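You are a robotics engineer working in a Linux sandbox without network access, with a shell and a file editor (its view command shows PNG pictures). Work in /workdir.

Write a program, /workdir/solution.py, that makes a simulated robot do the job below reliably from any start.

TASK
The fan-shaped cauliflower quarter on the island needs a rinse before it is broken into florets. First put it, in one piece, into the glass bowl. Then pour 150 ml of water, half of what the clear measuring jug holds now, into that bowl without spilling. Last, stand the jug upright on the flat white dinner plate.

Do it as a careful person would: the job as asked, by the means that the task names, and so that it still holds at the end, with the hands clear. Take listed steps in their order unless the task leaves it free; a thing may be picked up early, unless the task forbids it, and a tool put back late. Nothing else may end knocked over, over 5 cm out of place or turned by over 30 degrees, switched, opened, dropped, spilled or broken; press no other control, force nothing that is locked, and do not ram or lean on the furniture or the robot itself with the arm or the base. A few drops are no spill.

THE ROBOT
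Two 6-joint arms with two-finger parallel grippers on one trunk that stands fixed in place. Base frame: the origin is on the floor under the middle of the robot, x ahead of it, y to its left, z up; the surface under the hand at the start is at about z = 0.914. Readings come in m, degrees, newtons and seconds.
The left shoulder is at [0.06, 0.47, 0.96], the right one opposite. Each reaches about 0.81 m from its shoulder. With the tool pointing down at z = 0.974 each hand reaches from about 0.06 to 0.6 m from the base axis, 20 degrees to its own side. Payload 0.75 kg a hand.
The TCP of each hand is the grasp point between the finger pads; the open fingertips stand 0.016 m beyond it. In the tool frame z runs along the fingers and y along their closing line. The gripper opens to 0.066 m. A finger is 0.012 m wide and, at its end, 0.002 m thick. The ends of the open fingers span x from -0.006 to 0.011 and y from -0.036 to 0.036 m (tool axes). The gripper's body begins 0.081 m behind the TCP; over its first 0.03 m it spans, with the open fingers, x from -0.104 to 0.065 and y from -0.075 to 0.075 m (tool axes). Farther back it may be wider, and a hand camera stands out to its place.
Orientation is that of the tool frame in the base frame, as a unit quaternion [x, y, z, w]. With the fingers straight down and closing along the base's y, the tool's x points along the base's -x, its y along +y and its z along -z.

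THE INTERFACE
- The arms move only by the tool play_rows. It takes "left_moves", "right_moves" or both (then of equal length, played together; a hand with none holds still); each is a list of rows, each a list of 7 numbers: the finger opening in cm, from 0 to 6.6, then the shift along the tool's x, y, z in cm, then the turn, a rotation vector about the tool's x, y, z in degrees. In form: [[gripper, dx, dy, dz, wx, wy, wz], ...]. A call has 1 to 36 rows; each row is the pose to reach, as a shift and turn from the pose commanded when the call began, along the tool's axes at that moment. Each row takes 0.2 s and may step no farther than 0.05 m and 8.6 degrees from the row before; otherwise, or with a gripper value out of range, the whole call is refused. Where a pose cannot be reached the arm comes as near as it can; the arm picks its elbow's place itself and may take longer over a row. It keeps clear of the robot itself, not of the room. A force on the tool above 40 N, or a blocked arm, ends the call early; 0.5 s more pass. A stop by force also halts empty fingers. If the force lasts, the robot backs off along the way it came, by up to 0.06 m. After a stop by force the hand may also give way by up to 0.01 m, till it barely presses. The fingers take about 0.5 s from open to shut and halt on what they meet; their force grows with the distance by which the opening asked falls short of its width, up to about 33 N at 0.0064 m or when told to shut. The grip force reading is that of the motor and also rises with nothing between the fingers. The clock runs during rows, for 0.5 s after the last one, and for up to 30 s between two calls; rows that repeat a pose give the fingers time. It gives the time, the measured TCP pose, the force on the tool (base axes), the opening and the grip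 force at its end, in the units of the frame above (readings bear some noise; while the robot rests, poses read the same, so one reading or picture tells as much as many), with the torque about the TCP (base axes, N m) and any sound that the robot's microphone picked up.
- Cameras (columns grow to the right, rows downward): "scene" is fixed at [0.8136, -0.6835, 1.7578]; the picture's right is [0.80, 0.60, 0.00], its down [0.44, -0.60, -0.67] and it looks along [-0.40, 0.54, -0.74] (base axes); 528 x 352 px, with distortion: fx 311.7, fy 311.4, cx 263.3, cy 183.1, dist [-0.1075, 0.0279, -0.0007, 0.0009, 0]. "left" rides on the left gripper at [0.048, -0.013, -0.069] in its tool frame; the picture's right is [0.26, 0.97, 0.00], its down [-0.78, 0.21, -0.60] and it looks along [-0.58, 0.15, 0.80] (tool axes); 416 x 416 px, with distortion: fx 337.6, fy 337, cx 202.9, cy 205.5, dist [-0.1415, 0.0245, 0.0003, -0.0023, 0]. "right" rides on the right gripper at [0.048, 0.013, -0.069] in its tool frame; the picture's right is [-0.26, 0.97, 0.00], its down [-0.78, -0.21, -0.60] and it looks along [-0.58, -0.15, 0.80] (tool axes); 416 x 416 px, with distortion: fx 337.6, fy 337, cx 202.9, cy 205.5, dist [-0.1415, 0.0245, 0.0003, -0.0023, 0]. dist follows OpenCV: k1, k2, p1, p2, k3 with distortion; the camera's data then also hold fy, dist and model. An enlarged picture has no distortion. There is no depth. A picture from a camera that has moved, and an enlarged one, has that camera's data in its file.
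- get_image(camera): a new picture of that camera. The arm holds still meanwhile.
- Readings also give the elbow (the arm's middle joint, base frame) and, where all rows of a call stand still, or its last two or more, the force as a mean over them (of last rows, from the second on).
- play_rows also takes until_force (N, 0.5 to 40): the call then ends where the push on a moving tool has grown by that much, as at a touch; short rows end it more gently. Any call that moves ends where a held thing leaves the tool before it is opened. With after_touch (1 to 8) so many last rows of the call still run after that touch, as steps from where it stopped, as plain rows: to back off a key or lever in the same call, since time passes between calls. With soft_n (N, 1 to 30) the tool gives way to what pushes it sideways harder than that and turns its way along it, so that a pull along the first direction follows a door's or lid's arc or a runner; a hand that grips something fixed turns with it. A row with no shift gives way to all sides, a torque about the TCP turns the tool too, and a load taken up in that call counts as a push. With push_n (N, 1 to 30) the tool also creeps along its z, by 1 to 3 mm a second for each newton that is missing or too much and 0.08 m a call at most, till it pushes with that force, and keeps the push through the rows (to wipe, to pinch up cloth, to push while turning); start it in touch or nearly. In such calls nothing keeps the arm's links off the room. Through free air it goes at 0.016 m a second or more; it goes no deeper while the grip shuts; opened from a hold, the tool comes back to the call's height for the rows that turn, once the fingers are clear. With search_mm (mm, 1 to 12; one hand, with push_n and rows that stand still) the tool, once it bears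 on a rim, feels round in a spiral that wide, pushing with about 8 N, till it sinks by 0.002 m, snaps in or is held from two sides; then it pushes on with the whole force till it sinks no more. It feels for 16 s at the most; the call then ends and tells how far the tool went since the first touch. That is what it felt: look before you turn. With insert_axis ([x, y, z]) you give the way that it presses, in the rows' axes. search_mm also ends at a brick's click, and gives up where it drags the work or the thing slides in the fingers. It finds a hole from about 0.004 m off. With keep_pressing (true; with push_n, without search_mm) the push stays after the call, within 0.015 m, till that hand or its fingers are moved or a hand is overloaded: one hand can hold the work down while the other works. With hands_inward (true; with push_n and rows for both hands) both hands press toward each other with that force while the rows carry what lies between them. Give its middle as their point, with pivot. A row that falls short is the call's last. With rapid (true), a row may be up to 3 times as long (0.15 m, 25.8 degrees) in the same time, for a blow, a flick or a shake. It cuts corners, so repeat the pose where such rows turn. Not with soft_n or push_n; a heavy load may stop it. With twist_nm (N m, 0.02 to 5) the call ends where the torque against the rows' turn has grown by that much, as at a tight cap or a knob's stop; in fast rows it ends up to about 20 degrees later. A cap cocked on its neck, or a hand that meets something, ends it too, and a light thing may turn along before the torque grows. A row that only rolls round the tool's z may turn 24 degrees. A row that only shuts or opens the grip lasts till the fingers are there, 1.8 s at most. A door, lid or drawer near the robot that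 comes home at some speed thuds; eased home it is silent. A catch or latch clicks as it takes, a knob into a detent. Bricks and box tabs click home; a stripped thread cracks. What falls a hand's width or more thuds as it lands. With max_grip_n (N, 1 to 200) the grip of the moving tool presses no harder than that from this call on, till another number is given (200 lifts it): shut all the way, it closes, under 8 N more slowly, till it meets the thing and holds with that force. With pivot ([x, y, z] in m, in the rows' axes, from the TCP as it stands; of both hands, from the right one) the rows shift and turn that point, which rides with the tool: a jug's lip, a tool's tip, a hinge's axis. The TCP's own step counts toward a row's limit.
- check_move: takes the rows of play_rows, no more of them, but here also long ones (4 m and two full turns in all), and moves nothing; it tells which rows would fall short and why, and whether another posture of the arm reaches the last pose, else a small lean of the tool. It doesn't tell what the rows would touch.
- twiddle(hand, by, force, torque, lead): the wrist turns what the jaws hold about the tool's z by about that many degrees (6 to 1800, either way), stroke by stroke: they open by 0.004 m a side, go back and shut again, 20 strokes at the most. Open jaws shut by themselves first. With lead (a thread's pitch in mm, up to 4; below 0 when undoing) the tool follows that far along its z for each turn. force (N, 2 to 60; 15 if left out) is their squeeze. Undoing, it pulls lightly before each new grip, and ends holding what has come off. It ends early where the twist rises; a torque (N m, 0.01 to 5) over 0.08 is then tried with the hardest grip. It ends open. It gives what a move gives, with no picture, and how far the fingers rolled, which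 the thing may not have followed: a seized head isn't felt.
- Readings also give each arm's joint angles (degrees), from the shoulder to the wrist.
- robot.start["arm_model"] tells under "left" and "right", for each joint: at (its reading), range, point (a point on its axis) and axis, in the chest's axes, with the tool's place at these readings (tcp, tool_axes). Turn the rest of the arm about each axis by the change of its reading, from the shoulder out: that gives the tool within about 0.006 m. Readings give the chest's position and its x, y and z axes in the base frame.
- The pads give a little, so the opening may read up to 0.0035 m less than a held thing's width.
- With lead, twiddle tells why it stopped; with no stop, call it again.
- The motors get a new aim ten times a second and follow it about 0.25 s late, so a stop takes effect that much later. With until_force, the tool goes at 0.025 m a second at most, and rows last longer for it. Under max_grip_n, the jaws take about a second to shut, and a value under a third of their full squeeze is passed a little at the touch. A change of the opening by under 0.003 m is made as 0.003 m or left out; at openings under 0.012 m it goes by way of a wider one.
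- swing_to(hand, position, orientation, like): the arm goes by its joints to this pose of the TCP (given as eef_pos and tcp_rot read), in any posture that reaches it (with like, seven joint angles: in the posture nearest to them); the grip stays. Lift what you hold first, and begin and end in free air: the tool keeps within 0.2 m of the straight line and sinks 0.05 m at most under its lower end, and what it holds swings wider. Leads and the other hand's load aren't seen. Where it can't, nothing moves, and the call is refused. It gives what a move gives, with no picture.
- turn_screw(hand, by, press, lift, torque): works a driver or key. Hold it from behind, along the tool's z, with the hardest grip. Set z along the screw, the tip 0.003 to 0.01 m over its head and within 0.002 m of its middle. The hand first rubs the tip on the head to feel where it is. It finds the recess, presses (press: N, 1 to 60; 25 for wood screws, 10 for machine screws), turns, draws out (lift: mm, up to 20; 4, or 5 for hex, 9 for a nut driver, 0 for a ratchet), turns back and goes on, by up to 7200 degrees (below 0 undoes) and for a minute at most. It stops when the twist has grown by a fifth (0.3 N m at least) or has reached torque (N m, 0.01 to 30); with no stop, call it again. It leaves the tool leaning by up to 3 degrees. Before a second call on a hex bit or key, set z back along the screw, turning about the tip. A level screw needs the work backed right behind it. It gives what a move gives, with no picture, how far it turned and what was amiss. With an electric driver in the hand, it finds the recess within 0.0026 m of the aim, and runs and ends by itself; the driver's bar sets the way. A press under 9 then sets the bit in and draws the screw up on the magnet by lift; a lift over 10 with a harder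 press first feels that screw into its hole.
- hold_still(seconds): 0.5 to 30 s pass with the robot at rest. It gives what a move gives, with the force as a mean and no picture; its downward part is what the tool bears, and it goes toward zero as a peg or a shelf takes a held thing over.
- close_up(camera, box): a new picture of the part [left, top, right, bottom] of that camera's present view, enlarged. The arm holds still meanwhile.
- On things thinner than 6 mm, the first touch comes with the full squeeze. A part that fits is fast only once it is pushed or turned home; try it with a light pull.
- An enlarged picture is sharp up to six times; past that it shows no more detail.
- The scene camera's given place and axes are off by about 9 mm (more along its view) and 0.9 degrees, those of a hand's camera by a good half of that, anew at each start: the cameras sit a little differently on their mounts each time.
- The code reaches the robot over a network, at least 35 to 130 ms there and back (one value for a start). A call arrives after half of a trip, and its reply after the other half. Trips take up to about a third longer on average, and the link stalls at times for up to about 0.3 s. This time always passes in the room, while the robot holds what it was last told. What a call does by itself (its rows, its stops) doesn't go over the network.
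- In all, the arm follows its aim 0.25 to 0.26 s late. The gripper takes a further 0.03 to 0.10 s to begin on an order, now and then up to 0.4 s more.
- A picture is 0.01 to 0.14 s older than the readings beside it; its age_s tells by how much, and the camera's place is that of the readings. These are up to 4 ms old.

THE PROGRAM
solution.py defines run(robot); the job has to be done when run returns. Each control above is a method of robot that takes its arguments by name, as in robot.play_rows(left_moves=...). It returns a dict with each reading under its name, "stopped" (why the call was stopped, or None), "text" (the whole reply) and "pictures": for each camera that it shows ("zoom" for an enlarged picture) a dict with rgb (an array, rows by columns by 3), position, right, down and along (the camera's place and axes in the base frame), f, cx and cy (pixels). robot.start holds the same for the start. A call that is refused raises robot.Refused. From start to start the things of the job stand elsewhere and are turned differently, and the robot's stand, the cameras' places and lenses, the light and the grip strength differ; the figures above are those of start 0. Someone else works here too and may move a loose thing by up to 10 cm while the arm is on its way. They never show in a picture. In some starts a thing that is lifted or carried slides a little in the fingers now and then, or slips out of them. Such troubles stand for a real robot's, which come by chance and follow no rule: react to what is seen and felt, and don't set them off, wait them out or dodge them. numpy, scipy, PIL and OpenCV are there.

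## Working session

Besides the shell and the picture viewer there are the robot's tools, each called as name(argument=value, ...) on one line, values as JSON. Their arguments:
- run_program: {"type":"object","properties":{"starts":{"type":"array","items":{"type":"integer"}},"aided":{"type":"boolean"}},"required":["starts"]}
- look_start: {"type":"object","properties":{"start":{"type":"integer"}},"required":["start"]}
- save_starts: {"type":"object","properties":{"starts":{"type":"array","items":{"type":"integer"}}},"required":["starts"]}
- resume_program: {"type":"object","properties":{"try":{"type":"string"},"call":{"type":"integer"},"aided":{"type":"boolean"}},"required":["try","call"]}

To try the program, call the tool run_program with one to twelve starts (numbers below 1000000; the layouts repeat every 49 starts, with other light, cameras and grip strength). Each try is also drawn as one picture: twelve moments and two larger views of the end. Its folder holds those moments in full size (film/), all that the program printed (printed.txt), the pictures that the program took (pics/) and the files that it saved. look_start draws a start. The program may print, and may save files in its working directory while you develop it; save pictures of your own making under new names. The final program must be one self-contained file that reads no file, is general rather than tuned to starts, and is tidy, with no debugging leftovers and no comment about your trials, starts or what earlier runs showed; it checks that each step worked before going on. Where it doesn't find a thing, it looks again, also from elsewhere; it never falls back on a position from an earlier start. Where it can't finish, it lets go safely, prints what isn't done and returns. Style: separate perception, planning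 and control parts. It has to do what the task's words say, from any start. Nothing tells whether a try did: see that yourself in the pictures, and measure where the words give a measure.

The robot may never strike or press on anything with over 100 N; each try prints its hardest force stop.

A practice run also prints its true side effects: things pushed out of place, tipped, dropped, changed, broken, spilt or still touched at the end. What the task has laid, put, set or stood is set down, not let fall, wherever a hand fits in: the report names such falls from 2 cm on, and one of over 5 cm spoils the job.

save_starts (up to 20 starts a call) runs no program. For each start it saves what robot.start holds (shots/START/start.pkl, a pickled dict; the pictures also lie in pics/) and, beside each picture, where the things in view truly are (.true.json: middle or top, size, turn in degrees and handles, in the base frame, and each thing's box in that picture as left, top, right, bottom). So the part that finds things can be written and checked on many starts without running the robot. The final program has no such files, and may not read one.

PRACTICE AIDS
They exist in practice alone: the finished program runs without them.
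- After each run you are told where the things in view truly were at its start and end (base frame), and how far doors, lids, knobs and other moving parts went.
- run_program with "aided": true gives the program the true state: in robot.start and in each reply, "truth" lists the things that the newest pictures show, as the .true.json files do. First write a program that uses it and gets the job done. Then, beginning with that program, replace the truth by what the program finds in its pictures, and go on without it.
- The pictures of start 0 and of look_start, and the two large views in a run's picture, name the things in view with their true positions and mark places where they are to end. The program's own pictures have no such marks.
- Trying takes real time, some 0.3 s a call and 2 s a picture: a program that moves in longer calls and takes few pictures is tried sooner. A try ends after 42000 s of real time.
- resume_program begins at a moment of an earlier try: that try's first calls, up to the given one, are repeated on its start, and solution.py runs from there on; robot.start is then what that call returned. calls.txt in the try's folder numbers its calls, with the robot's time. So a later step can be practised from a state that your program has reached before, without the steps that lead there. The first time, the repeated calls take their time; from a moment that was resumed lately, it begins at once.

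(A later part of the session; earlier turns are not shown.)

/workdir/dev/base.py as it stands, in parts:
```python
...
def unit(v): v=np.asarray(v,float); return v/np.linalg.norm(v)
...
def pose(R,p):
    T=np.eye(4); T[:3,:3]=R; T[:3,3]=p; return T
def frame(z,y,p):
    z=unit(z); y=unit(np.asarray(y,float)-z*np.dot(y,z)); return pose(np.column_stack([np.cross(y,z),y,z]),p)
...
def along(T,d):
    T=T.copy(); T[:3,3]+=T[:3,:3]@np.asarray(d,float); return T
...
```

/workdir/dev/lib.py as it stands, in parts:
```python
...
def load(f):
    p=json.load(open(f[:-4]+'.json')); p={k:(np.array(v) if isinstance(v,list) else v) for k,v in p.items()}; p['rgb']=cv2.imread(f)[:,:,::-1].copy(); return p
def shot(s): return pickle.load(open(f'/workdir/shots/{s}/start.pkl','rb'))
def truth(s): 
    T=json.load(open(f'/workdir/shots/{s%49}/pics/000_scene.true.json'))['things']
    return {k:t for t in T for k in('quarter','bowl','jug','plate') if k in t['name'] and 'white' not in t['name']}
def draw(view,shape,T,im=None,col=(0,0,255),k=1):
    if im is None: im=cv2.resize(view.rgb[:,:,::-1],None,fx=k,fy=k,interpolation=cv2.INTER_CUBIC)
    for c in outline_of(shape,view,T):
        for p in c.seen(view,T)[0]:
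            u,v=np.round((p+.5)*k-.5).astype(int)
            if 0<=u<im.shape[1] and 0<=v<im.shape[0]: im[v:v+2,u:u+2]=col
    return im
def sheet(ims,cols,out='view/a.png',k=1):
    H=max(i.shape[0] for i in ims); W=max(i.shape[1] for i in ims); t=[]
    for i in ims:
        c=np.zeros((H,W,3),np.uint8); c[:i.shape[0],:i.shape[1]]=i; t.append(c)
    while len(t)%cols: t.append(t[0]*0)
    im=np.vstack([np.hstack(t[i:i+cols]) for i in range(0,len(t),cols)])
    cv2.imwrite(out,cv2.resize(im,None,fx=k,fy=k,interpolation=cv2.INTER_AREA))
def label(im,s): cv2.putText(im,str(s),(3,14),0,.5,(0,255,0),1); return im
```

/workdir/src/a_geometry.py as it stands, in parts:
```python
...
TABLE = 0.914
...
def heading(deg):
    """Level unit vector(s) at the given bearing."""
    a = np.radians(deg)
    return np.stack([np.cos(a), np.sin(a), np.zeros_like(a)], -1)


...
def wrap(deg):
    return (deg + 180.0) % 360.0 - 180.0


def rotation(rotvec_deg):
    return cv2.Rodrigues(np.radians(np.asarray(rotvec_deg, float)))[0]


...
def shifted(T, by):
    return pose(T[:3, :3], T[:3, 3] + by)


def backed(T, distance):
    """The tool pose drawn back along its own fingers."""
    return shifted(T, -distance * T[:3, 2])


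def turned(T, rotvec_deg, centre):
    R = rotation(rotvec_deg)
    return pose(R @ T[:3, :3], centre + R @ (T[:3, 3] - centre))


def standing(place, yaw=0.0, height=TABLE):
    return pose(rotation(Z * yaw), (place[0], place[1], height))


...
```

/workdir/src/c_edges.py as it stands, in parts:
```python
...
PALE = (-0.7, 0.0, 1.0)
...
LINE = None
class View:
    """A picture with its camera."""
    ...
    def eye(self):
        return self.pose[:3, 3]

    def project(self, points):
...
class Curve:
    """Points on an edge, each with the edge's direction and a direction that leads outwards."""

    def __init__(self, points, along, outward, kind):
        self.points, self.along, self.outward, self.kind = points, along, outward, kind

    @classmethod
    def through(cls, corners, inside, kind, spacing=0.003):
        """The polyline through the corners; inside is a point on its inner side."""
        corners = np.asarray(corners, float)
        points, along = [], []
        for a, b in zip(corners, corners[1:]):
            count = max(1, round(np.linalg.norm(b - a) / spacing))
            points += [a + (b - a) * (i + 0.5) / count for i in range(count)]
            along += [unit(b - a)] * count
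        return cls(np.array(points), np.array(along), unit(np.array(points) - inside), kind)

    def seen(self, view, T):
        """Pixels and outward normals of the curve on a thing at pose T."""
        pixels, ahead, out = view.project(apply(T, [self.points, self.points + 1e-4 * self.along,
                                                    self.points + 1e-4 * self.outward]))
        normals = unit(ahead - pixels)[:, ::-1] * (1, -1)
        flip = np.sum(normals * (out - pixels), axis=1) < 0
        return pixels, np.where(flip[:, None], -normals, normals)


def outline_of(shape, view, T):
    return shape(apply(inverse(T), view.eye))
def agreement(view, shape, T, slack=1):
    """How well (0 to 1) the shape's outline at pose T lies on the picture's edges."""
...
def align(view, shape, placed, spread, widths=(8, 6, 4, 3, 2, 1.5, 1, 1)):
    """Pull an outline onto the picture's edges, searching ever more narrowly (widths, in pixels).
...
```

View /workdir/view/a.png

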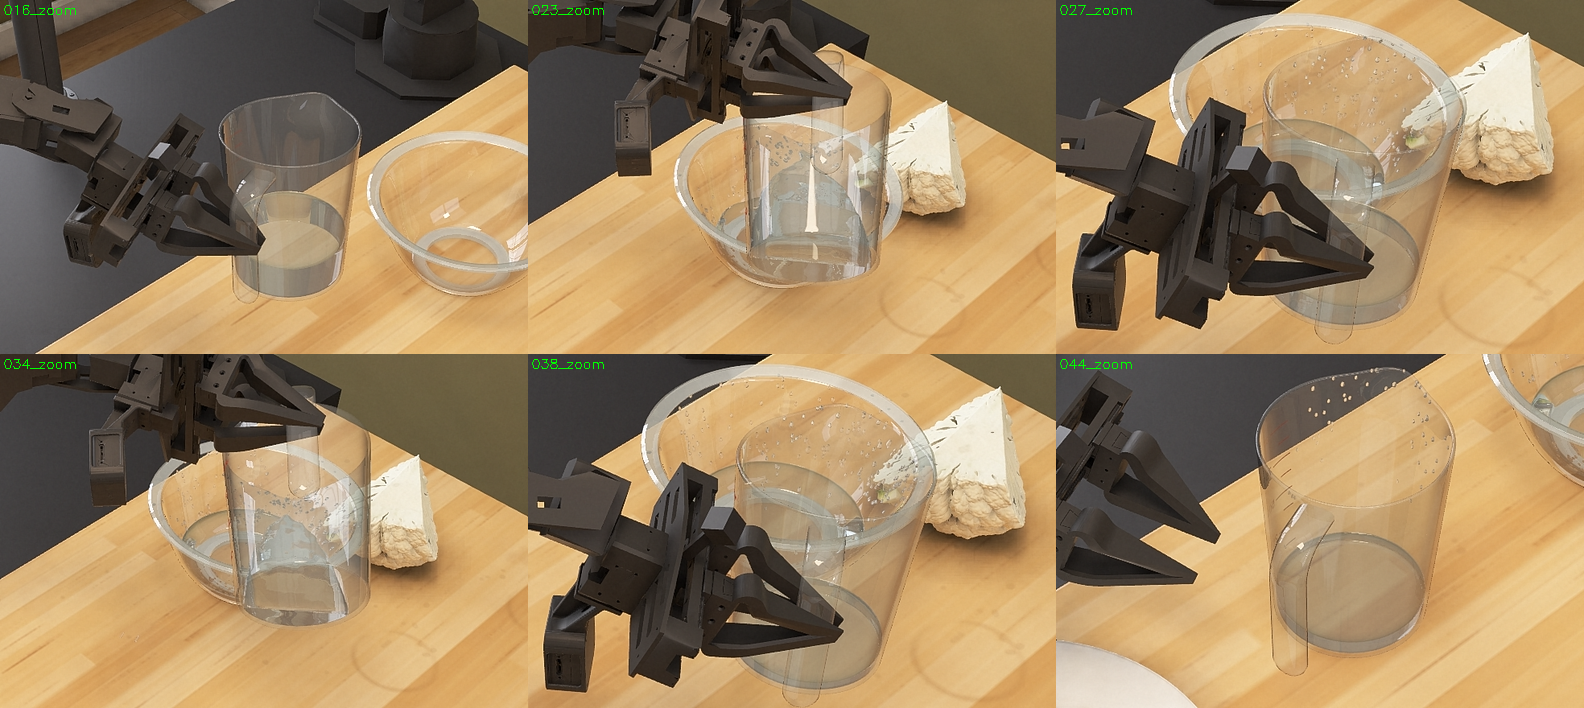

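```bash
cd /workdir; cat > /tmp/a.py <<'E'
exec(open('dev/lib.py').read())
T=json.load(open('shots/0/pics/000_scene.true.json'))
for t in T['things']:
    if 'floret' not in t['name']: print({k:v for k,v in t.items() if k!='box'})
names=set()
for s in range(49):
    T=json.load(open(f'shots/{s}/pics/000_scene.true.json'))['things']
    t=truth(s); o=[]
    for k in T:
        if 'floret' in k['name'] or k in t.values(): continue
        o.append((k['name'][:9],*np.round(k['centre'][:2],2).tolist()))
    print(s,*[(k[0],*np.round(t[k]['centre'][:2],2).tolist()) if k in t else k for k in('quarter','bowl','jug','plate')],t['jug']['yaw'] if 'jug' in t else None,*o)
E
python3 /tmp/a.py | tr -d "'(" | cut -c1-200
```

```text
{name: cored cauliflower quarter, centre: [0.556, 0.331, 0.976], size: [0.073, 0.069, 0.033], yaw: -90.0, tilt: 0, foot_top_z: [0.959, 0.992]}
{name: glass bowl, centre: [0.486, 0.135, 0.961], size: [0.21, 0.205, 0.094], yaw: -9.0, tilt: 0, foot_top_z: [0.914, 1.008]}
{name: measuring jug, centre: [0.386, -0.06, 0.986], size: [0.173, 0.12, 0.145], yaw: 2.0, tilt: 0, foot_top_z: [0.914, 1.059], handles: [[0.466, -0.058, 0.994]]}
{name: dinner plate, centre: [0.429, -0.378, 0.926], size: [0.27, 0.266, 0.025], yaw: 178.0, tilt: 0, foot_top_z: [0.914, 0.939]}
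0 q, 0.56, 0.33) b, 0.49, 0.14) j, 0.39, -0.06) p, 0.43, -0.38) 2.0
1 q, 0.56, 0.43) b, 0.4, 0.26) j, 0.44, 0.04) p, 0.42, -0.24) 81.0 cauliflow, 0.52, 0.38)
2 q, 0.51, 0.38) b, 0.44, 0.18) j, 0.45, -0.05) p, 0.38, -0.3) 6.0 cauliflow, 0.47, 0.34)
3 q, 0.46, 0.28) b, 0.41, 0.12) j, 0.35, -0.12) p, 0.36, -0.37) -64.0
4 q, 0.46, 0.28) b, 0.37, 0.1) j, 0.36, -0.13) p, 0.36, -0.37) -92.0
5 q, 0.46, 0.28) b, 0.43, 0.09) j, 0.36, -0.11) p, 0.36, -0.37) 2.0
6 q, 0.56, 0.33) b, 0.51, 0.16) j, 0.51, -0.07) p, 0.46, -0.32) -170.0
7 q, 0.46, 0.28) b, 0.41, 0.12) j, 0.3, -0.11) p, 0.36, -0.37) -37.0 cauliflow, 0.65, -0.33)
8 q, 0.61, 0.33) b, 0.56, 0.16) j, 0.5, -0.06) p, 0.51, -0.32) 98.0
9 q, 0.56, 0.33) b, 0.46, 0.13) j, 0.5, -0.1) p, 0.42, -0.34) -172.0
10 q, 0.56, 0.38) b, 0.56, 0.2) j, 0.48, -0.02) p, 0.44, -0.27) -9.0 cauliflow, 0.52, 0.34)
11 q, 0.51, 0.23) b, 0.46, 0.06) j, 0.36, -0.16) p, 0.38, -0.46) 86.0
12 q, 0.46, 0.28) b, 0.41, 0.12) j, 0.43, -0.08) p, 0.36, -0.37) 10.0
13 q, 0.51, 0.38) b, 0.41, 0.2) j, 0.39, -0.03) p, 0.41, -0.27) 173.0 cauliflow, 0.47, 0.34)
14 q, 0.61, 0.33) b, 0.65, 0.16) j, 0.47, -0.07) p, 0.51, -0.32) -87.0
15 q, 0.56, 0.38) b, 0.51, 0.22) j, 0.43, -0.01) p, 0.46, -0.27) 132.0 cauliflow, 0.52, 0.34)
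16 q, 0.51, 0.33) b, 0.36, 0.15) j, 0.48, -0.08) p, 0.41, -0.32) 8.0
17 q, 0.56, 0.43) b, 0.51, 0.26) j, 0.44, 0.04) p, 0.43, -0.24) -23.0 cauliflow, 0.52, 0.38)
18 q, 0.61, 0.38) b, 0.54, 0.2) j, 0.48, -0.04) p, 0.47, -0.34) -40.0
19 q, 0.56, 0.38) b, 0.51, 0.22) j, 0.43, -0.08) p, 0.43, -0.39) 29.0
20 q, 0.61, 0.23) b, 0.47, 0.04) j, 0.53, -0.18) p, 0.51, -0.42) 99.0
21 q, 0.56, 0.38) b, 0.51, 0.19) j, 0.46, -0.02) p, 0.46, -0.27) -27.0 cauliflow, 0.52, 0.34)
22 q, 0.56, 0.38) b, 0.51, 0.22) j, 0.43, -0.04) p, 0.46, -0.27) 170.0 cauliflow, 0.52, 0.34)
23 q, 0.51, 0.23) b, 0.46, 0.06) j, 0.44, -0.16) p, 0.37, -0.43) -113.0
24 q, 0.61, 0.43) b, 0.64, 0.25) j, 0.54, 0.02) p, 0.51, -0.22) -151.0
25 q, 0.61, 0.38) b, 0.57, 0.2) j, 0.44, -0.01) p, 0.51, -0.27) 90.0 cauliflow, 0.57, 0.34)
26 q, 0.46, 0.28) b, 0.41, 0.12) j, 0.31, -0.1) p, 0.34, -0.34) 30.0 cauliflow, 0.65, -0.33)
27 q, 0.56, 0.33) b, 0.57, 0.15) j, 0.48, -0.06) p, 0.44, -0.3) 90.0
28 q, 0.56, 0.28) b, 0.48, 0.09) j, 0.39, -0.18) p, 0.43, -0.47) 122.0
29 q, 0.46, 0.28) b, 0.41, 0.12) j, 0.27, -0.12) p, 0.36, -0.37) 104.0 cauliflow, 0.65, -0.33)
30 q, 0.61, 0.43) b, 0.56, 0.26) j, 0.47, 0.02) p, 0.51, -0.22) 166.0
31 q, 0.51, 0.33) b, 0.42, 0.15) j, 0.37, -0.06) p, 0.37, -0.32) 7.0
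32 q, 0.61, 0.38) b, 0.56, 0.22) j, 0.45, 0.01) p, 0.48, -0.27) 19.0 cauliflow, 0.57, 0.34)
33 q, 0.51, 0.43) b, 0.46, 0.26) j, 0.38, 0.05) p, 0.41, -0.22) -19.0 cauliflow, 0.47, 0.38)
34 q, 0.51, 0.38) b, 0.45, 0.2) j, 0.48, -0.0) p, 0.37, -0.28) -4.0 cauliflow, 0.47, 0.34)
35 q, 0.51, 0.33) b, 0.42, 0.15) j, 0.5, -0.13) p, 0.37, -0.41) -105.0
36 q, 0.51, 0.43) b, 0.46, 0.26) j, 0.35, 0.02) p, 0.36, -0.32) -106.0
37 q, 0.61, 0.33) b, 0.56, 0.16) j, 0.5, -0.06) p, 0.51, -0.32) 137.0
38 q, 0.61, 0.43) b, 0.56, 0.26) j, 0.44, 0.06) p, 0.48, -0.21) -3.0 cauliflow, 0.57, 0.38)
39 q, 0.51, 0.38) b, 0.46, 0.22) j, 0.36, -0.03) p, 0.37, -0.28) -45.0 cauliflow, 0.47, 0.34)
40 q, 0.46, 0.28) b, 0.45, 0.09) j, 0.33, -0.13) p, 0.36, -0.37) -168.0
41 q, 0.61, 0.33) b, 0.56, 0.16) j, 0.56, -0.04) p, 0.48, -0.34) 90.0 cauliflow, 0.57, 0.28)
42 q, 0.56, 0.38) b, 0.51, 0.22) j, 0.42, -0.12) p, 0.43, -0.36) -4.0
43 q, 0.61, 0.38) b, 0.51, 0.16) j, 0.58, -0.03) p, 0.51, -0.27) -180.0 cauliflow, 0.57, 0.34)
44 q, 0.51, 0.33) b, 0.52, 0.16) j, 0.44, -0.05) p, 0.41, -0.32) -178.0
45 q, 0.56, 0.38) b, 0.5, 0.2) j, 0.42, -0.04) p, 0.46, -0.27) 4.0 cauliflow, 0.52, 0.34)
46 q, 0.56, 0.38) b, 0.51, 0.22) j, 0.45, -0.01) p, 0.42, -0.28) -90.0 cauliflow, 0.52, 0.34)
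47 q, 0.66, 0.38) b, 0.61, 0.22) j, 0.49, -0.02) p, 0.52, -0.31) 162.0
48 q, 0.56, 0.38) b, 0.51, 0.22) j, 0.46, 0.03) p, 0.43, -0.34) 3.0 cauliflow, 0.52, 0.34)
```

```bash
cd /workdir; cat > /tmp/a.py <<'E'
exec(open('dev/lib.py').read())
ims=[]
for s in range(0,49,2)[:24]:
    v=View(shot(s)['pictures']['scene']); t=truth(s)
    xs=np.arange(1.2,.1,-.005); ys=np.arange(.7,-.8,-.005)
    G=np.stack(np.broadcast_arrays(xs[:,None],ys[None,:],.95),-1)
    im=cv2.remap(v.rgb[:,:,::-1],v.project(G).astype(np.float32),None,cv2.INTER_LINEAR)
    for k in t.values(): cv2.circle(im,(int((.7-k['centre'][1])/.005),int((1.2-k['centre'][0])/.005)),2,(255,0,0),-1)
    ims.append(label(im,s))
sheet(ims,6,k=1)
E
python3 /tmp/a.py
```

```text
(no output)
```

View /workdir/view/a.png

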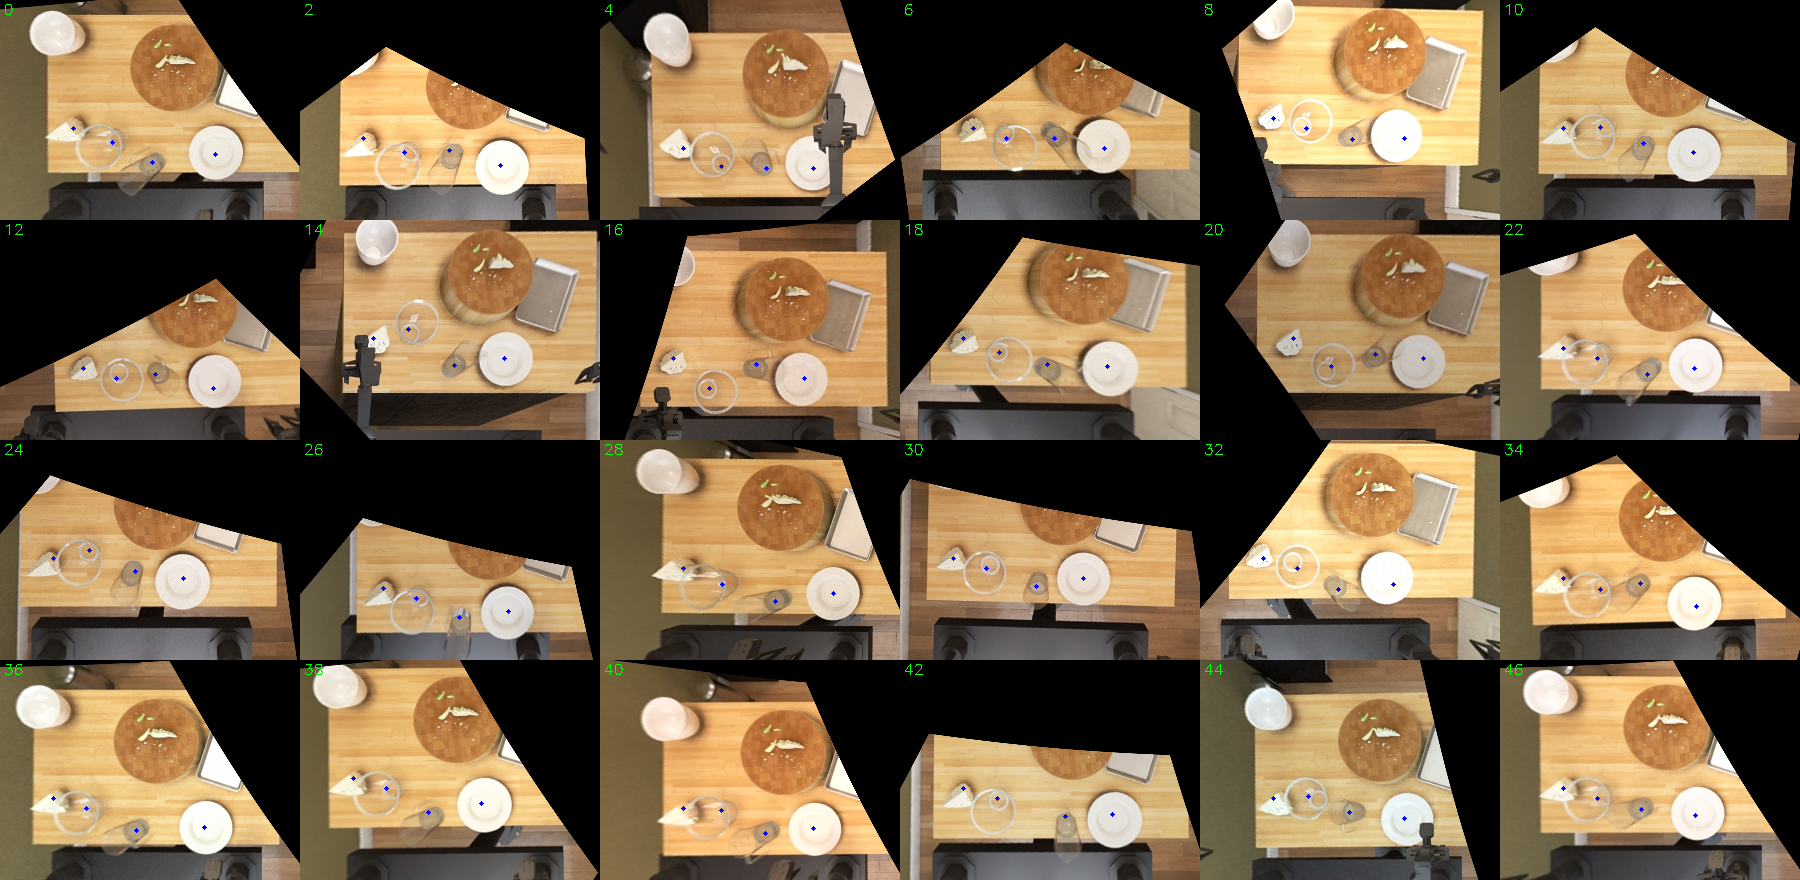

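```bash
cd /workdir
python3 - <<'E'
exec(open('dev/lib.py').read())
for s in (0,7,20,47):
    r=shot(s); print(r['chest position'],r['left_eef_pos'],r['right_eef_pos'])
m=r['arm_model']; print(m['left'])
print(r.keys())
E
```

```text
[0.0, 0.0001, 0.9599] [0.3004, 0.4699, 1.158] [0.3006, -0.4699, 1.1581]
[-0.0, 0.0001, 0.96] [0.3002, 0.47, 1.1579] [0.3006, -0.4702, 1.1579]
[0.0, -0.0, 0.9601] [0.3003, 0.4696, 1.1581] [0.3004, -0.4698, 1.1584]
[-0.0, -0.0, 0.96] [0.3007, 0.4704, 1.158] [0.3, -0.4695, 1.1586]
{'at': [-0.14, -19.28, 0.0, 90.85, 0.03, 108.8, -0.25], 'range': [[-175.0, 175.0], [-104.0, 70.0], [0.0, 0.0], [2.0, 178.0], [-175.0, 175.0], [-105.0, 126.0], [-175.0, 175.0]], 'point': [[0.06, 0.47, -0.048], [0.06, 0.47, 0.0], [0.06, 0.47, 0.0], [0.0172, 0.4699, 0.3028], [0.2069, 0.4704, 0.3661], [0.3018, 0.4706, 0.3977], [0.3011, 0.4705, 0.293]], 'axis': [[0.0, 0.0, -1.0], [-0.0025, 1.0, 0.0], [0.0, 0.0, 0.0], [-0.0025, 1.0, 0.0], [-0.9487, -0.0023, -0.3162], [-0.0023, 1.0, -0.0004], [0.0063, 0.0004, 1.0]], 'slides': [False, False, False, False, False, False, False], 'tcp': [0.3006, 0.4705, 0.198], 'tool_axes': [[-1.0, 0.0012, 0.0055], [0.0012, 1.0, -0.0004], [-0.0055, -0.0004, -1.0]]}
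dict_keys(['stopped', 'text', 'time', 'left_eef_pos', 'left_tcp_rot', 'left_contact_force', 'left_wrist_torque', 'left_gripper_width', 'left_grip_force', 'left_joint angles', 'left_elbow', 'right_eef_pos', 'right_tcp_rot', 'right_contact_force', 'right_wrist_torque', 'right_gripper_width', 'right_grip_force', 'right_joint angles', 'right_elbow', 'chest position', 'chest axes', 'pictures', 'arm_model'])
```

```bash
cd /workdir; cat > src/f_arm.py <<'E'
# ----------------------------------------------------------------------------
# Planning: reach and clearance
# ----------------------------------------------------------------------------


class Arm:
    """Closed-form kinematics of one arm, and the room that it takes up."""

    UPPER, FOREARM, HAND = np.hypot(0.3, 0.06), 0.3, 0.2
    CRANK = np.arctan2(0.06, 0.3)
    # Balls (x, y, z, radius) that cover the gripper, in the tool frame.
    BALLS = np.array([(0, 0.025, 0, 0.012), (0, -0.025, 0, 0.012), (0, 0.032, -0.035, 0.018),
                      (0, -0.032, -0.035, 0.018), (0, 0.042, -0.07, 0.025), (0, -0.042, -0.07, 0.025),
                      (0, 0.045, -0.098, 0.032), (0, -0.045, -0.098, 0.032), (0.043, 0, -0.085, 0.022),
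                      (-0.075, 0, -0.1, 0.032), (0, 0, -0.115, 0.042), (0, 0, -0.16, 0.04),
                      (0, 0, -0.2, 0.04)])

    def __init__(self, side, start):
        model = start["arm_model"][side]
        self.side = side
        self.shoulder = np.add(start["chest position"], model["point"][1])
        self.signs = np.array([-1, 1, 1, -1, 1, -1] if side == "left" else [1] * 6)
        self.low, self.high = np.delete(np.array(model["range"], float), 2, axis=0).T

    def solve(self, poses):
        """For each pose: the joint angles (wrist bent forward), the elbow and the reach to spare."""
        poses = np.asarray(poses)
        wrist = poses[:, :3, 3] - self.HAND * poses[:, :3, 2] - self.shoulder
        span = np.linalg.norm(wrist, axis=1)
        spare = self.UPPER + self.FOREARM - span
        span = np.clip(span, 0.05, self.UPPER + self.FOREARM - 1e-5)
        swivel = np.arctan2(wrist[:, 1], wrist[:, 0])
        lean = (np.arctan2(np.hypot(wrist[:, 0], wrist[:, 1]), wrist[:, 2])
                - np.arccos((self.UPPER ** 2 + span ** 2 - self.FOREARM ** 2) / (2 * self.UPPER * span)))
        bend = np.arccos((span ** 2 - self.UPPER ** 2 - self.FOREARM ** 2) / (2 * self.UPPER * self.FOREARM))
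        forearm = Rotation.from_euler("ZY", np.column_stack([swivel, lean + bend])).as_matrix()
        M = forearm.transpose(0, 2, 1) @ poses[:, :3, :3]
        joints = np.column_stack([swivel, lean - self.CRANK, bend + self.CRANK,
                                  np.arctan2(M[:, 1, 2], M[:, 0, 2]), np.arccos(np.clip(M[:, 2, 2], -1, 1)),
                                  np.arctan2(M[:, 2, 1], -M[:, 2, 0])])
        elbow = self.shoulder + self.UPPER * (np.sin(lean)[:, None] * heading(np.degrees(swivel))
                                              + np.cos(lean)[:, None] * Z)
        return np.degrees(joints) * self.signs, elbow, spare

    def postures(self, poses):
        """The two ways in which the wrist can follow the poses, as joint angles."""
        joints = self.solve(poses)[0]
        for way in (joints, joints * (1, 1, 1, 1, -1, 1) + (0, 0, 0, 180, 0, 180)):
            way = way.copy()
            way[0] = wrap(way[0])
            yield np.unwrap(way, period=360, axis=0)

    def strain(self, poses, now=None):
        """How awkward a path is (inf if it cannot be followed), and the posture to begin it in."""
        cost = penalty(self.solve(poses)[2].min(), 0.008, 0.05)
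        ways = list(self.postures(poses))
        if now is not None:
            ways = [min(ways, key=lambda way: np.abs(way[0] - now).sum())]
        costs = [penalty(np.minimum(way - self.low, self.high - way).min(), 5, 30)
                 + 0.3 * penalty(np.abs(way[:, 4]).min(), -1, 15)
                 + 0.1 * np.abs(way[:, 3]).max() / 180 for way in ways]
        return cost + min(costs), ways[int(np.argmin(costs))][0]

    def balls(self, poses):
        """Balls that cover the gripper and the forearm at each pose."""
        poses = np.asarray(poses)
        hand = placed_balls(poses, self.BALLS)
        wrist, elbow = hand[:, -1:], np.insert(self.solve(poses)[1], 3, 0.04, axis=1)[:, None]
        return np.concatenate([hand, wrist + (elbow - wrist) * np.linspace(0.2, 1, 5)[:, None]], axis=1)


def penalty(room, least, ample):
    """0 with ample room, rising to 1 with the least room, inf below that."""
    return np.inf if room < least else max(0.0, (ample - room) / (ample - least)) ** 2


def placed_balls(poses, balls):
    poses = np.asarray(poses)
    centres = balls[:, :3] @ poses[:, :3, :3].transpose(0, 2, 1) + poses[:, None, :3, 3]
    return np.concatenate([centres, np.broadcast_to(balls[:, 3:], centres.shape[:2] + (1,))], axis=2)


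def clearance(balls, solids):
    """The least gap between the balls and cones (x, y, foot radius, top radius, height) on the table."""
    if not len(solids):
        return np.inf
    x, y, z, radius = np.reshape(balls, (-1, 4)).T[:, :, None]
    cx, cy, foot, top, height = np.array(solids, float).T
    beside = np.hypot(x - cx, y - cy) - foot - (top - foot) * np.clip((z - TABLE) / height, 0, 1)
    above = z - TABLE - height
    outside = np.hypot(np.maximum(beside, 0), np.maximum(above, 0))
    return float(np.min(outside + np.minimum(np.maximum(beside, above), 0) - radius))


E
cat > /tmp/a.py <<'E'
exec(open('dev/lib.py').read())
import time
st=shot(0); arms={h:Arm(h,st) for h in('left','right')}
print(arms['left'].solve([pose(Rotation.from_quat(st['left_tcp_rot']).as_matrix(),st['left_eef_pos'])]))
LIP=np.array([-.072,0,.144])
JB=np.array([(*(heading(a)*r+Z*z),.01) for a in range(0,360,45) for r,z in((.041,.01),(.046,.07),(.05,.134))]+[(.095,0,.04,.01),(-.062,0,.134,.01)])
def grip(side,el):
    a=side*Y*np.cos(np.radians(el))-Z*np.sin(np.radians(el))
    return frame(a,np.cross(a,-Z),np.array([.0965,0,.106-el*.0004])+a*.006)@pose(place=(-.0026,0,0))
def pourpose(bowl,az,t):
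    d=np.interp(t,[0,50,60],[.135,.035,.03]); z=np.interp(t,[0,50,60],[.19,.175,.16])
    R=rotation(Z*az)@rotation(-Y*t); return pose(R,np.array([bowl[0],bowl[1],TABLE+z])+heading(az)*d-R@LIP)
def cost(arm,poses,solids,J=None):
    c=arm.strain(poses)[0]
    if c==np.inf: return c
    B=arm.balls(poses); room=min(clearance(B,solids),(B[...,2]-B[...,3]).min()-TABLE+.01)
    if J is not None: room=min(room,clearance(placed_balls(J,JB),solids)+.01)
    return c+penalty(room,.01,.04)
for el in (20,30,40):
  out=[]
  for s in range(49):
    t=truth(s); q=t['quarter']['centre']; b=t['bowl']['centre']; p=t['plate']['centre']; j=t['jug']
    J=standing(np.array(j['centre'])-.012*heading(j['yaw']),j['yaw'])
    S={'bowl':(*b[:2],.075,.106,.1),'plate':(*p[:2],.135,.135,.026),'block':(q[0]+.3,q[1]-.49,.215,.215,.08)}
    def hold(h,sd,J,skip=None):
        G=J@grip(sd,el); return cost(arms[h],[backed(G,.06),G,shifted(G,Z*.05)],[v for k,v in S.items()])
    r=[]
    for h in('left','right'):
        for sd in(1,-1):
            c0=hold(h,sd,J)
            cp=min(cost(arms[h],[P@grip(sd,el) for P in Ps],list(S.values()),Ps) for az in range(0,360,15) for Ps in [[pourpose(b,az,t) for t in(0,20,40,55,75)]])
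            cf=min(hold(h,sd,standing(p,y,TABLE+.009)) for y in range(0,360,15)) if h=='right' else np.inf
            r.append((c0,cp,cf))
    r=np.array(r); out.append(r)
  out=np.array(out); ok=np.isfinite(out)
  print(el,'grasp any',ok[:,:,0].any(1).sum(),'pour any',ok[:,:,1].any(1).sum(),'direct R',ok.all(2).any(1).sum(),'grasp+pour',ok[:,:,:2].all(2).any(1).sum(),'pour by',ok[:,:,1].sum(0),'grasp by',ok[:,:,0].sum(0))
  print(' no grasp',[(s,truth(s)['jug']['yaw']) for s in range(49) if not ok[s,:,0].any()]); print(' tight',[(s,round(out[s,:,0].min(),1)) for s in range(49) if .5<out[s,:,0].min()<99]); print(' pour cost',out[:,:,1].min(1).round(1))
E
time python3 /tmp/a.py
```

```text
(array([[  0.047, -19.371,  90.874,   0.   , 108.841,   0.048]]), array([[0.017, 0.47 , 1.263]]), array([0.14]))
20 grasp any 41 pour any 49 direct R 10 grasp+pour 21 pour by [49 49 13 13] grasp by [ 8  6 22 16]
 no grasp [(1, 81.0), (12, 10.0), (16, 8.0), (20, 99.0), (32, 19.0), (34, -4.0), (41, 90.0), (48, 3.0)]
 tight [(2, np.float64(0.9)), (8, np.float64(0.6)), (19, np.float64(0.7)), (27, np.float64(0.9)), (38, np.float64(0.8))]
 pour cost [0.  0.1 0.1 0.1 0.  0.  0.  0.1 0.  0.  0.  0.  0.1 0.1 0.  0.1 0.1 0.  0.  0.1 0.  0.  0.1 0.  0.  0.  0.1 0.  0.  0.1 0.  0.  0.  0.1 0.  0.  0.1 0.  0.  0.1 0.  0.
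 0.1 0.  0.  0.  0.1 0.  0.1]
30 grasp any 40 pour any 49 direct R 4 grasp+pour 16 pour by [49 49  2 12] grasp by [ 8  7 21 16]
 no grasp [(1, 81.0), (12, 10.0), (16, 8.0), (20, 99.0), (32, 19.0), (34, -4.0), (38, -3.0), (41, 90.0), (48, 3.0)]
 tight [(2, np.float64(1.1)), (8, np.float64(0.7)), (10, np.float64(0.7)), (27, np.float64(0.8))]
 pour cost [0.  0.  0.  0.  0.  0.  0.  0.  0.  0.  0.  0.  0.  0.  0.4 0.  0.  0.  0.  0.  0.  0.  0.  0.  0.  0.  0.  0.  0.  0.  0.  0.  0.  0.  0.  0.  0.  0.  0.  0.  0.  0.
 0.  0.  0.  0.  0.  0.  0. ]
40 grasp any 39 pour any 48 direct R 0 grasp+pour 16 pour by [48 48  1  2] grasp by [10  6 20 15]
 no grasp [(1, 81.0), (2, 6.0), (10, -9.0), (16, 8.0), (20, 99.0), (32, 19.0), (34, -4.0), (38, -3.0), (41, 90.0), (48, 3.0)]
 tight [(8, np.float64(1.1)), (12, np.float64(1.3)), (27, np.float64(0.8))]
 pour cost [0.  0.  0.  0.  0.  0.  0.  0.  0.  0.  0.  0.  0.  0.  inf 0.  0.  0.  0.  0.  0.  0.  0.  0.  0.1 0.  0.  0.  0.  0.  0.  0.  0.  0.  0.  0.  0.  0.  0.  0.  0.  0.
 0.  0.  0.  0.  0.  0.  0. ]
real	0m11.607s
user	0m11.713s
sys	0m0.072s
```

```bash
cd /workdir
cat > /tmp/a.py <<'E'
exec(open('dev/lib.py').read())
ims=[cv2.imread(f'runs/007_start{s}/pics/00{k}_zoom.png')[:,60:470] for k in(2,4) for s in(0,4,6,24)]
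sheet(ims,4)
E
python3 /tmp/a.py
```

```text
(no output)
```

View /workdir/view/a.png

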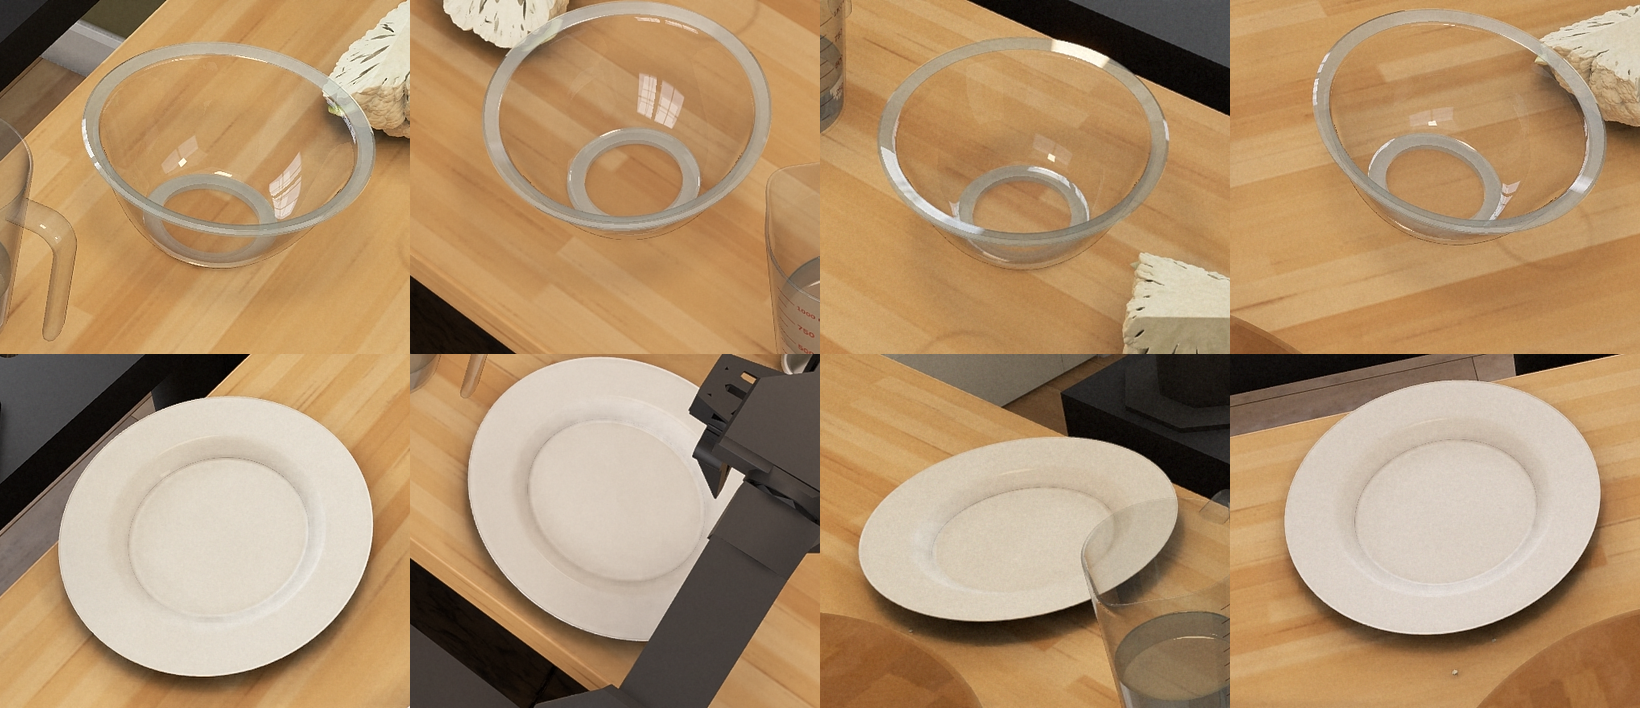

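```bash
cd /workdir; python3 - <<'E'
s=open('src/c_edges.py').read()
s=s.replace('''    def seen(self, view, T):
        """Pixels and outward''','''    @classmethod
    def ring(cls, radius, height, kind, count=72):
        outward = heading(np.arange(count) * 360 / count)
        points = outward * np.reshape(radius, (-1, 1)) + Z * height
        return cls(points, unit(np.roll(points, -1, 0) - np.roll(points, 1, 0)), outward, kind)

    def part(self, keep, outward=None):
        outward = self.outward[keep] if outward is None else np.tile(outward, (keep.sum(), 1))
        return Curve(self.points[keep], self.along[keep], outward, self.kind)

    def tube(self, eye, axis, half_along_axis, half_across):
        """The two edges that the eye sees of a bar of oval section which follows this curve."""
        sideways = unit(np.cross(self.along, eye - self.points))
        across = np.cross(self.along, axis)
        edge = ((sideways @ axis)[:, None] * axis * half_along_axis ** 2
                + np.sum(sideways * across, axis=1, keepdims=True) * across * half_across ** 2)
        edge /= np.sqrt(np.sum(edge * sideways, axis=1, keepdims=True))
        return [Curve(self.points + s * edge, self.along, s * sideways, self.kind) for s in (-1, 1)]

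    def seen(self, view, T):
        """Pixels and outward''')
open('src/c_edges.py','w').write(s)
E
cat > dev/bowlfit.py <<'E'
exec(open('dev/lib.py').read())
S=(0,4,6,8,16,21,24,28,29,48)
def bowl(p):
    return lambda eye: Curve.ring(p[0],p[1],PALE).tube(eye,Z,p[2],p[3])+Curve.ring(p[4],p[5],PALE,36).tube(eye,Z,p[6],p[7])
def plate(p):
    return lambda eye: Curve.ring(p[0],p[1],PALE,90).tube(eye,Z,p[2],p[2])[:0]+[Curve.ring(p[0],p[1],PALE,90),Curve.ring(p[3],p[4],LINE,36)]
out=[]
for name,k,shape,p in(('bowl',2,bowl,[.099,.091,.003,.006,.046,.004,.004,.006]),('plate',4,plate,[.134,.024,.001,.077,.008])):
    p=np.array(p); V=[View(load(f'runs/007_start{s}/pics/00{k}_zoom.png')) for s in S]; T0=[standing(truth(s)[name]['centre']) for s in S]; Ts=[]
    for v,T in zip(V,T0):
        c=[align(v,shape(p),lambda x:shifted(T,x+(dx,dy,0)),[.01,.01,.003],(8,5,3,2,1)) for dx in(-.02,0,.02) for dy in(-.02,0,.02)]
        Ts.append(max(c,key=lambda U:agreement(v,shape(p),U)))
    for it in range(6):
        for i,v in enumerate(V):
            G=pose(place=Ts[i][:3,3]); d=unit(G[:3,3]-v.eye); G=shifted(G,d*((T0[i][:3,3]-G[:3,3])@d))
            Ts[i]=align(v,shape(p),lambda x:turned(shifted(G,x[0]*v.pose[:3,0]+x[1]*v.pose[:3,1]+x[2]*d),(x[3],x[4],0),G[:3,3]),[.01,.01,.003,.5,.5],(3,2,1.5,1,1))
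        score=lambda p:np.mean([agreement(v,shape(p),T,0) for v,T in zip(V,Ts)])
        for j in range(len(p)):
            g=np.arange(-4,5)*(.0008 if it<2 else .0003); a=[score(np.maximum(p+np.eye(len(p))[j]*x,1e-4)) for x in g]; p[j]=max(p[j]+g[np.argmax(ndimage.gaussian_filter1d(a,.7))],1e-4)
    print(name,round(score(p),3),(p*1000).round(1),np.round([agreement(v,shape(p),T) for v,T in zip(V,Ts)],2)); print(np.array([(T[:3,3]-U[:3,3])*1000 for T,U in zip(Ts,T0)]).round(0).T)
    out+=[draw(v,shape(p),T)[:,60:470] for v,T in list(zip(V,Ts))[:4]]
sheet(out,4)
E
time python3 dev/bowlfit.py; python3 -c "
import pickle,numpy as np
p,L,T=pickle.load(open('/workdir/dev/jugfit.pkl','rb')); print((p*1000).round(1),np.round(L,4))"
```

```text
bowl 0.573 [99.3 91.   2.8  6.  44.4  4.8  0.1  6.8] [0.76 0.77 0.71 0.83 0.86 0.72 0.74 0.67 0.73 0.8 ]
[[10. 25.  4. 22. -6.  4. -6.  6.  9.  1.]
 [ 3.  8. -1. 11. -0.  1. 11.  7. 19.  9.]
 [ 8. 10.  3. -6. -2. 10. 20.  2.  8.  3.]]
plate 0.661 [134.9  24.    0.1  77.3   6.4] [0.83 0.57 0.82 0.8  0.82 0.68 0.84 0.84 0.74 0.82]
[[  8.  26.   5.  19.  -7.  -0. -10.   0.   7.  -3.]
 [  3.   9.  -3.  14.   1.   1.   9.  12.  15.   5.]
 [  5.  13.   4. -16.  -5.   8.  18.   0.   1.   4.]]
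[ 51.7  60.  143.4  12.3  16.   -0.5  97.4 128.4  41.2   5.    9.4  18.
   0.4  49.    2.4  42.   95. ] [0.0428 0.041  0.0392 0.0406 0.0408 0.0436 0.0424 0.0418 0.0402 0.0418]
real	0m10.322s
user	0m10.437s
sys	0m0.084s
```

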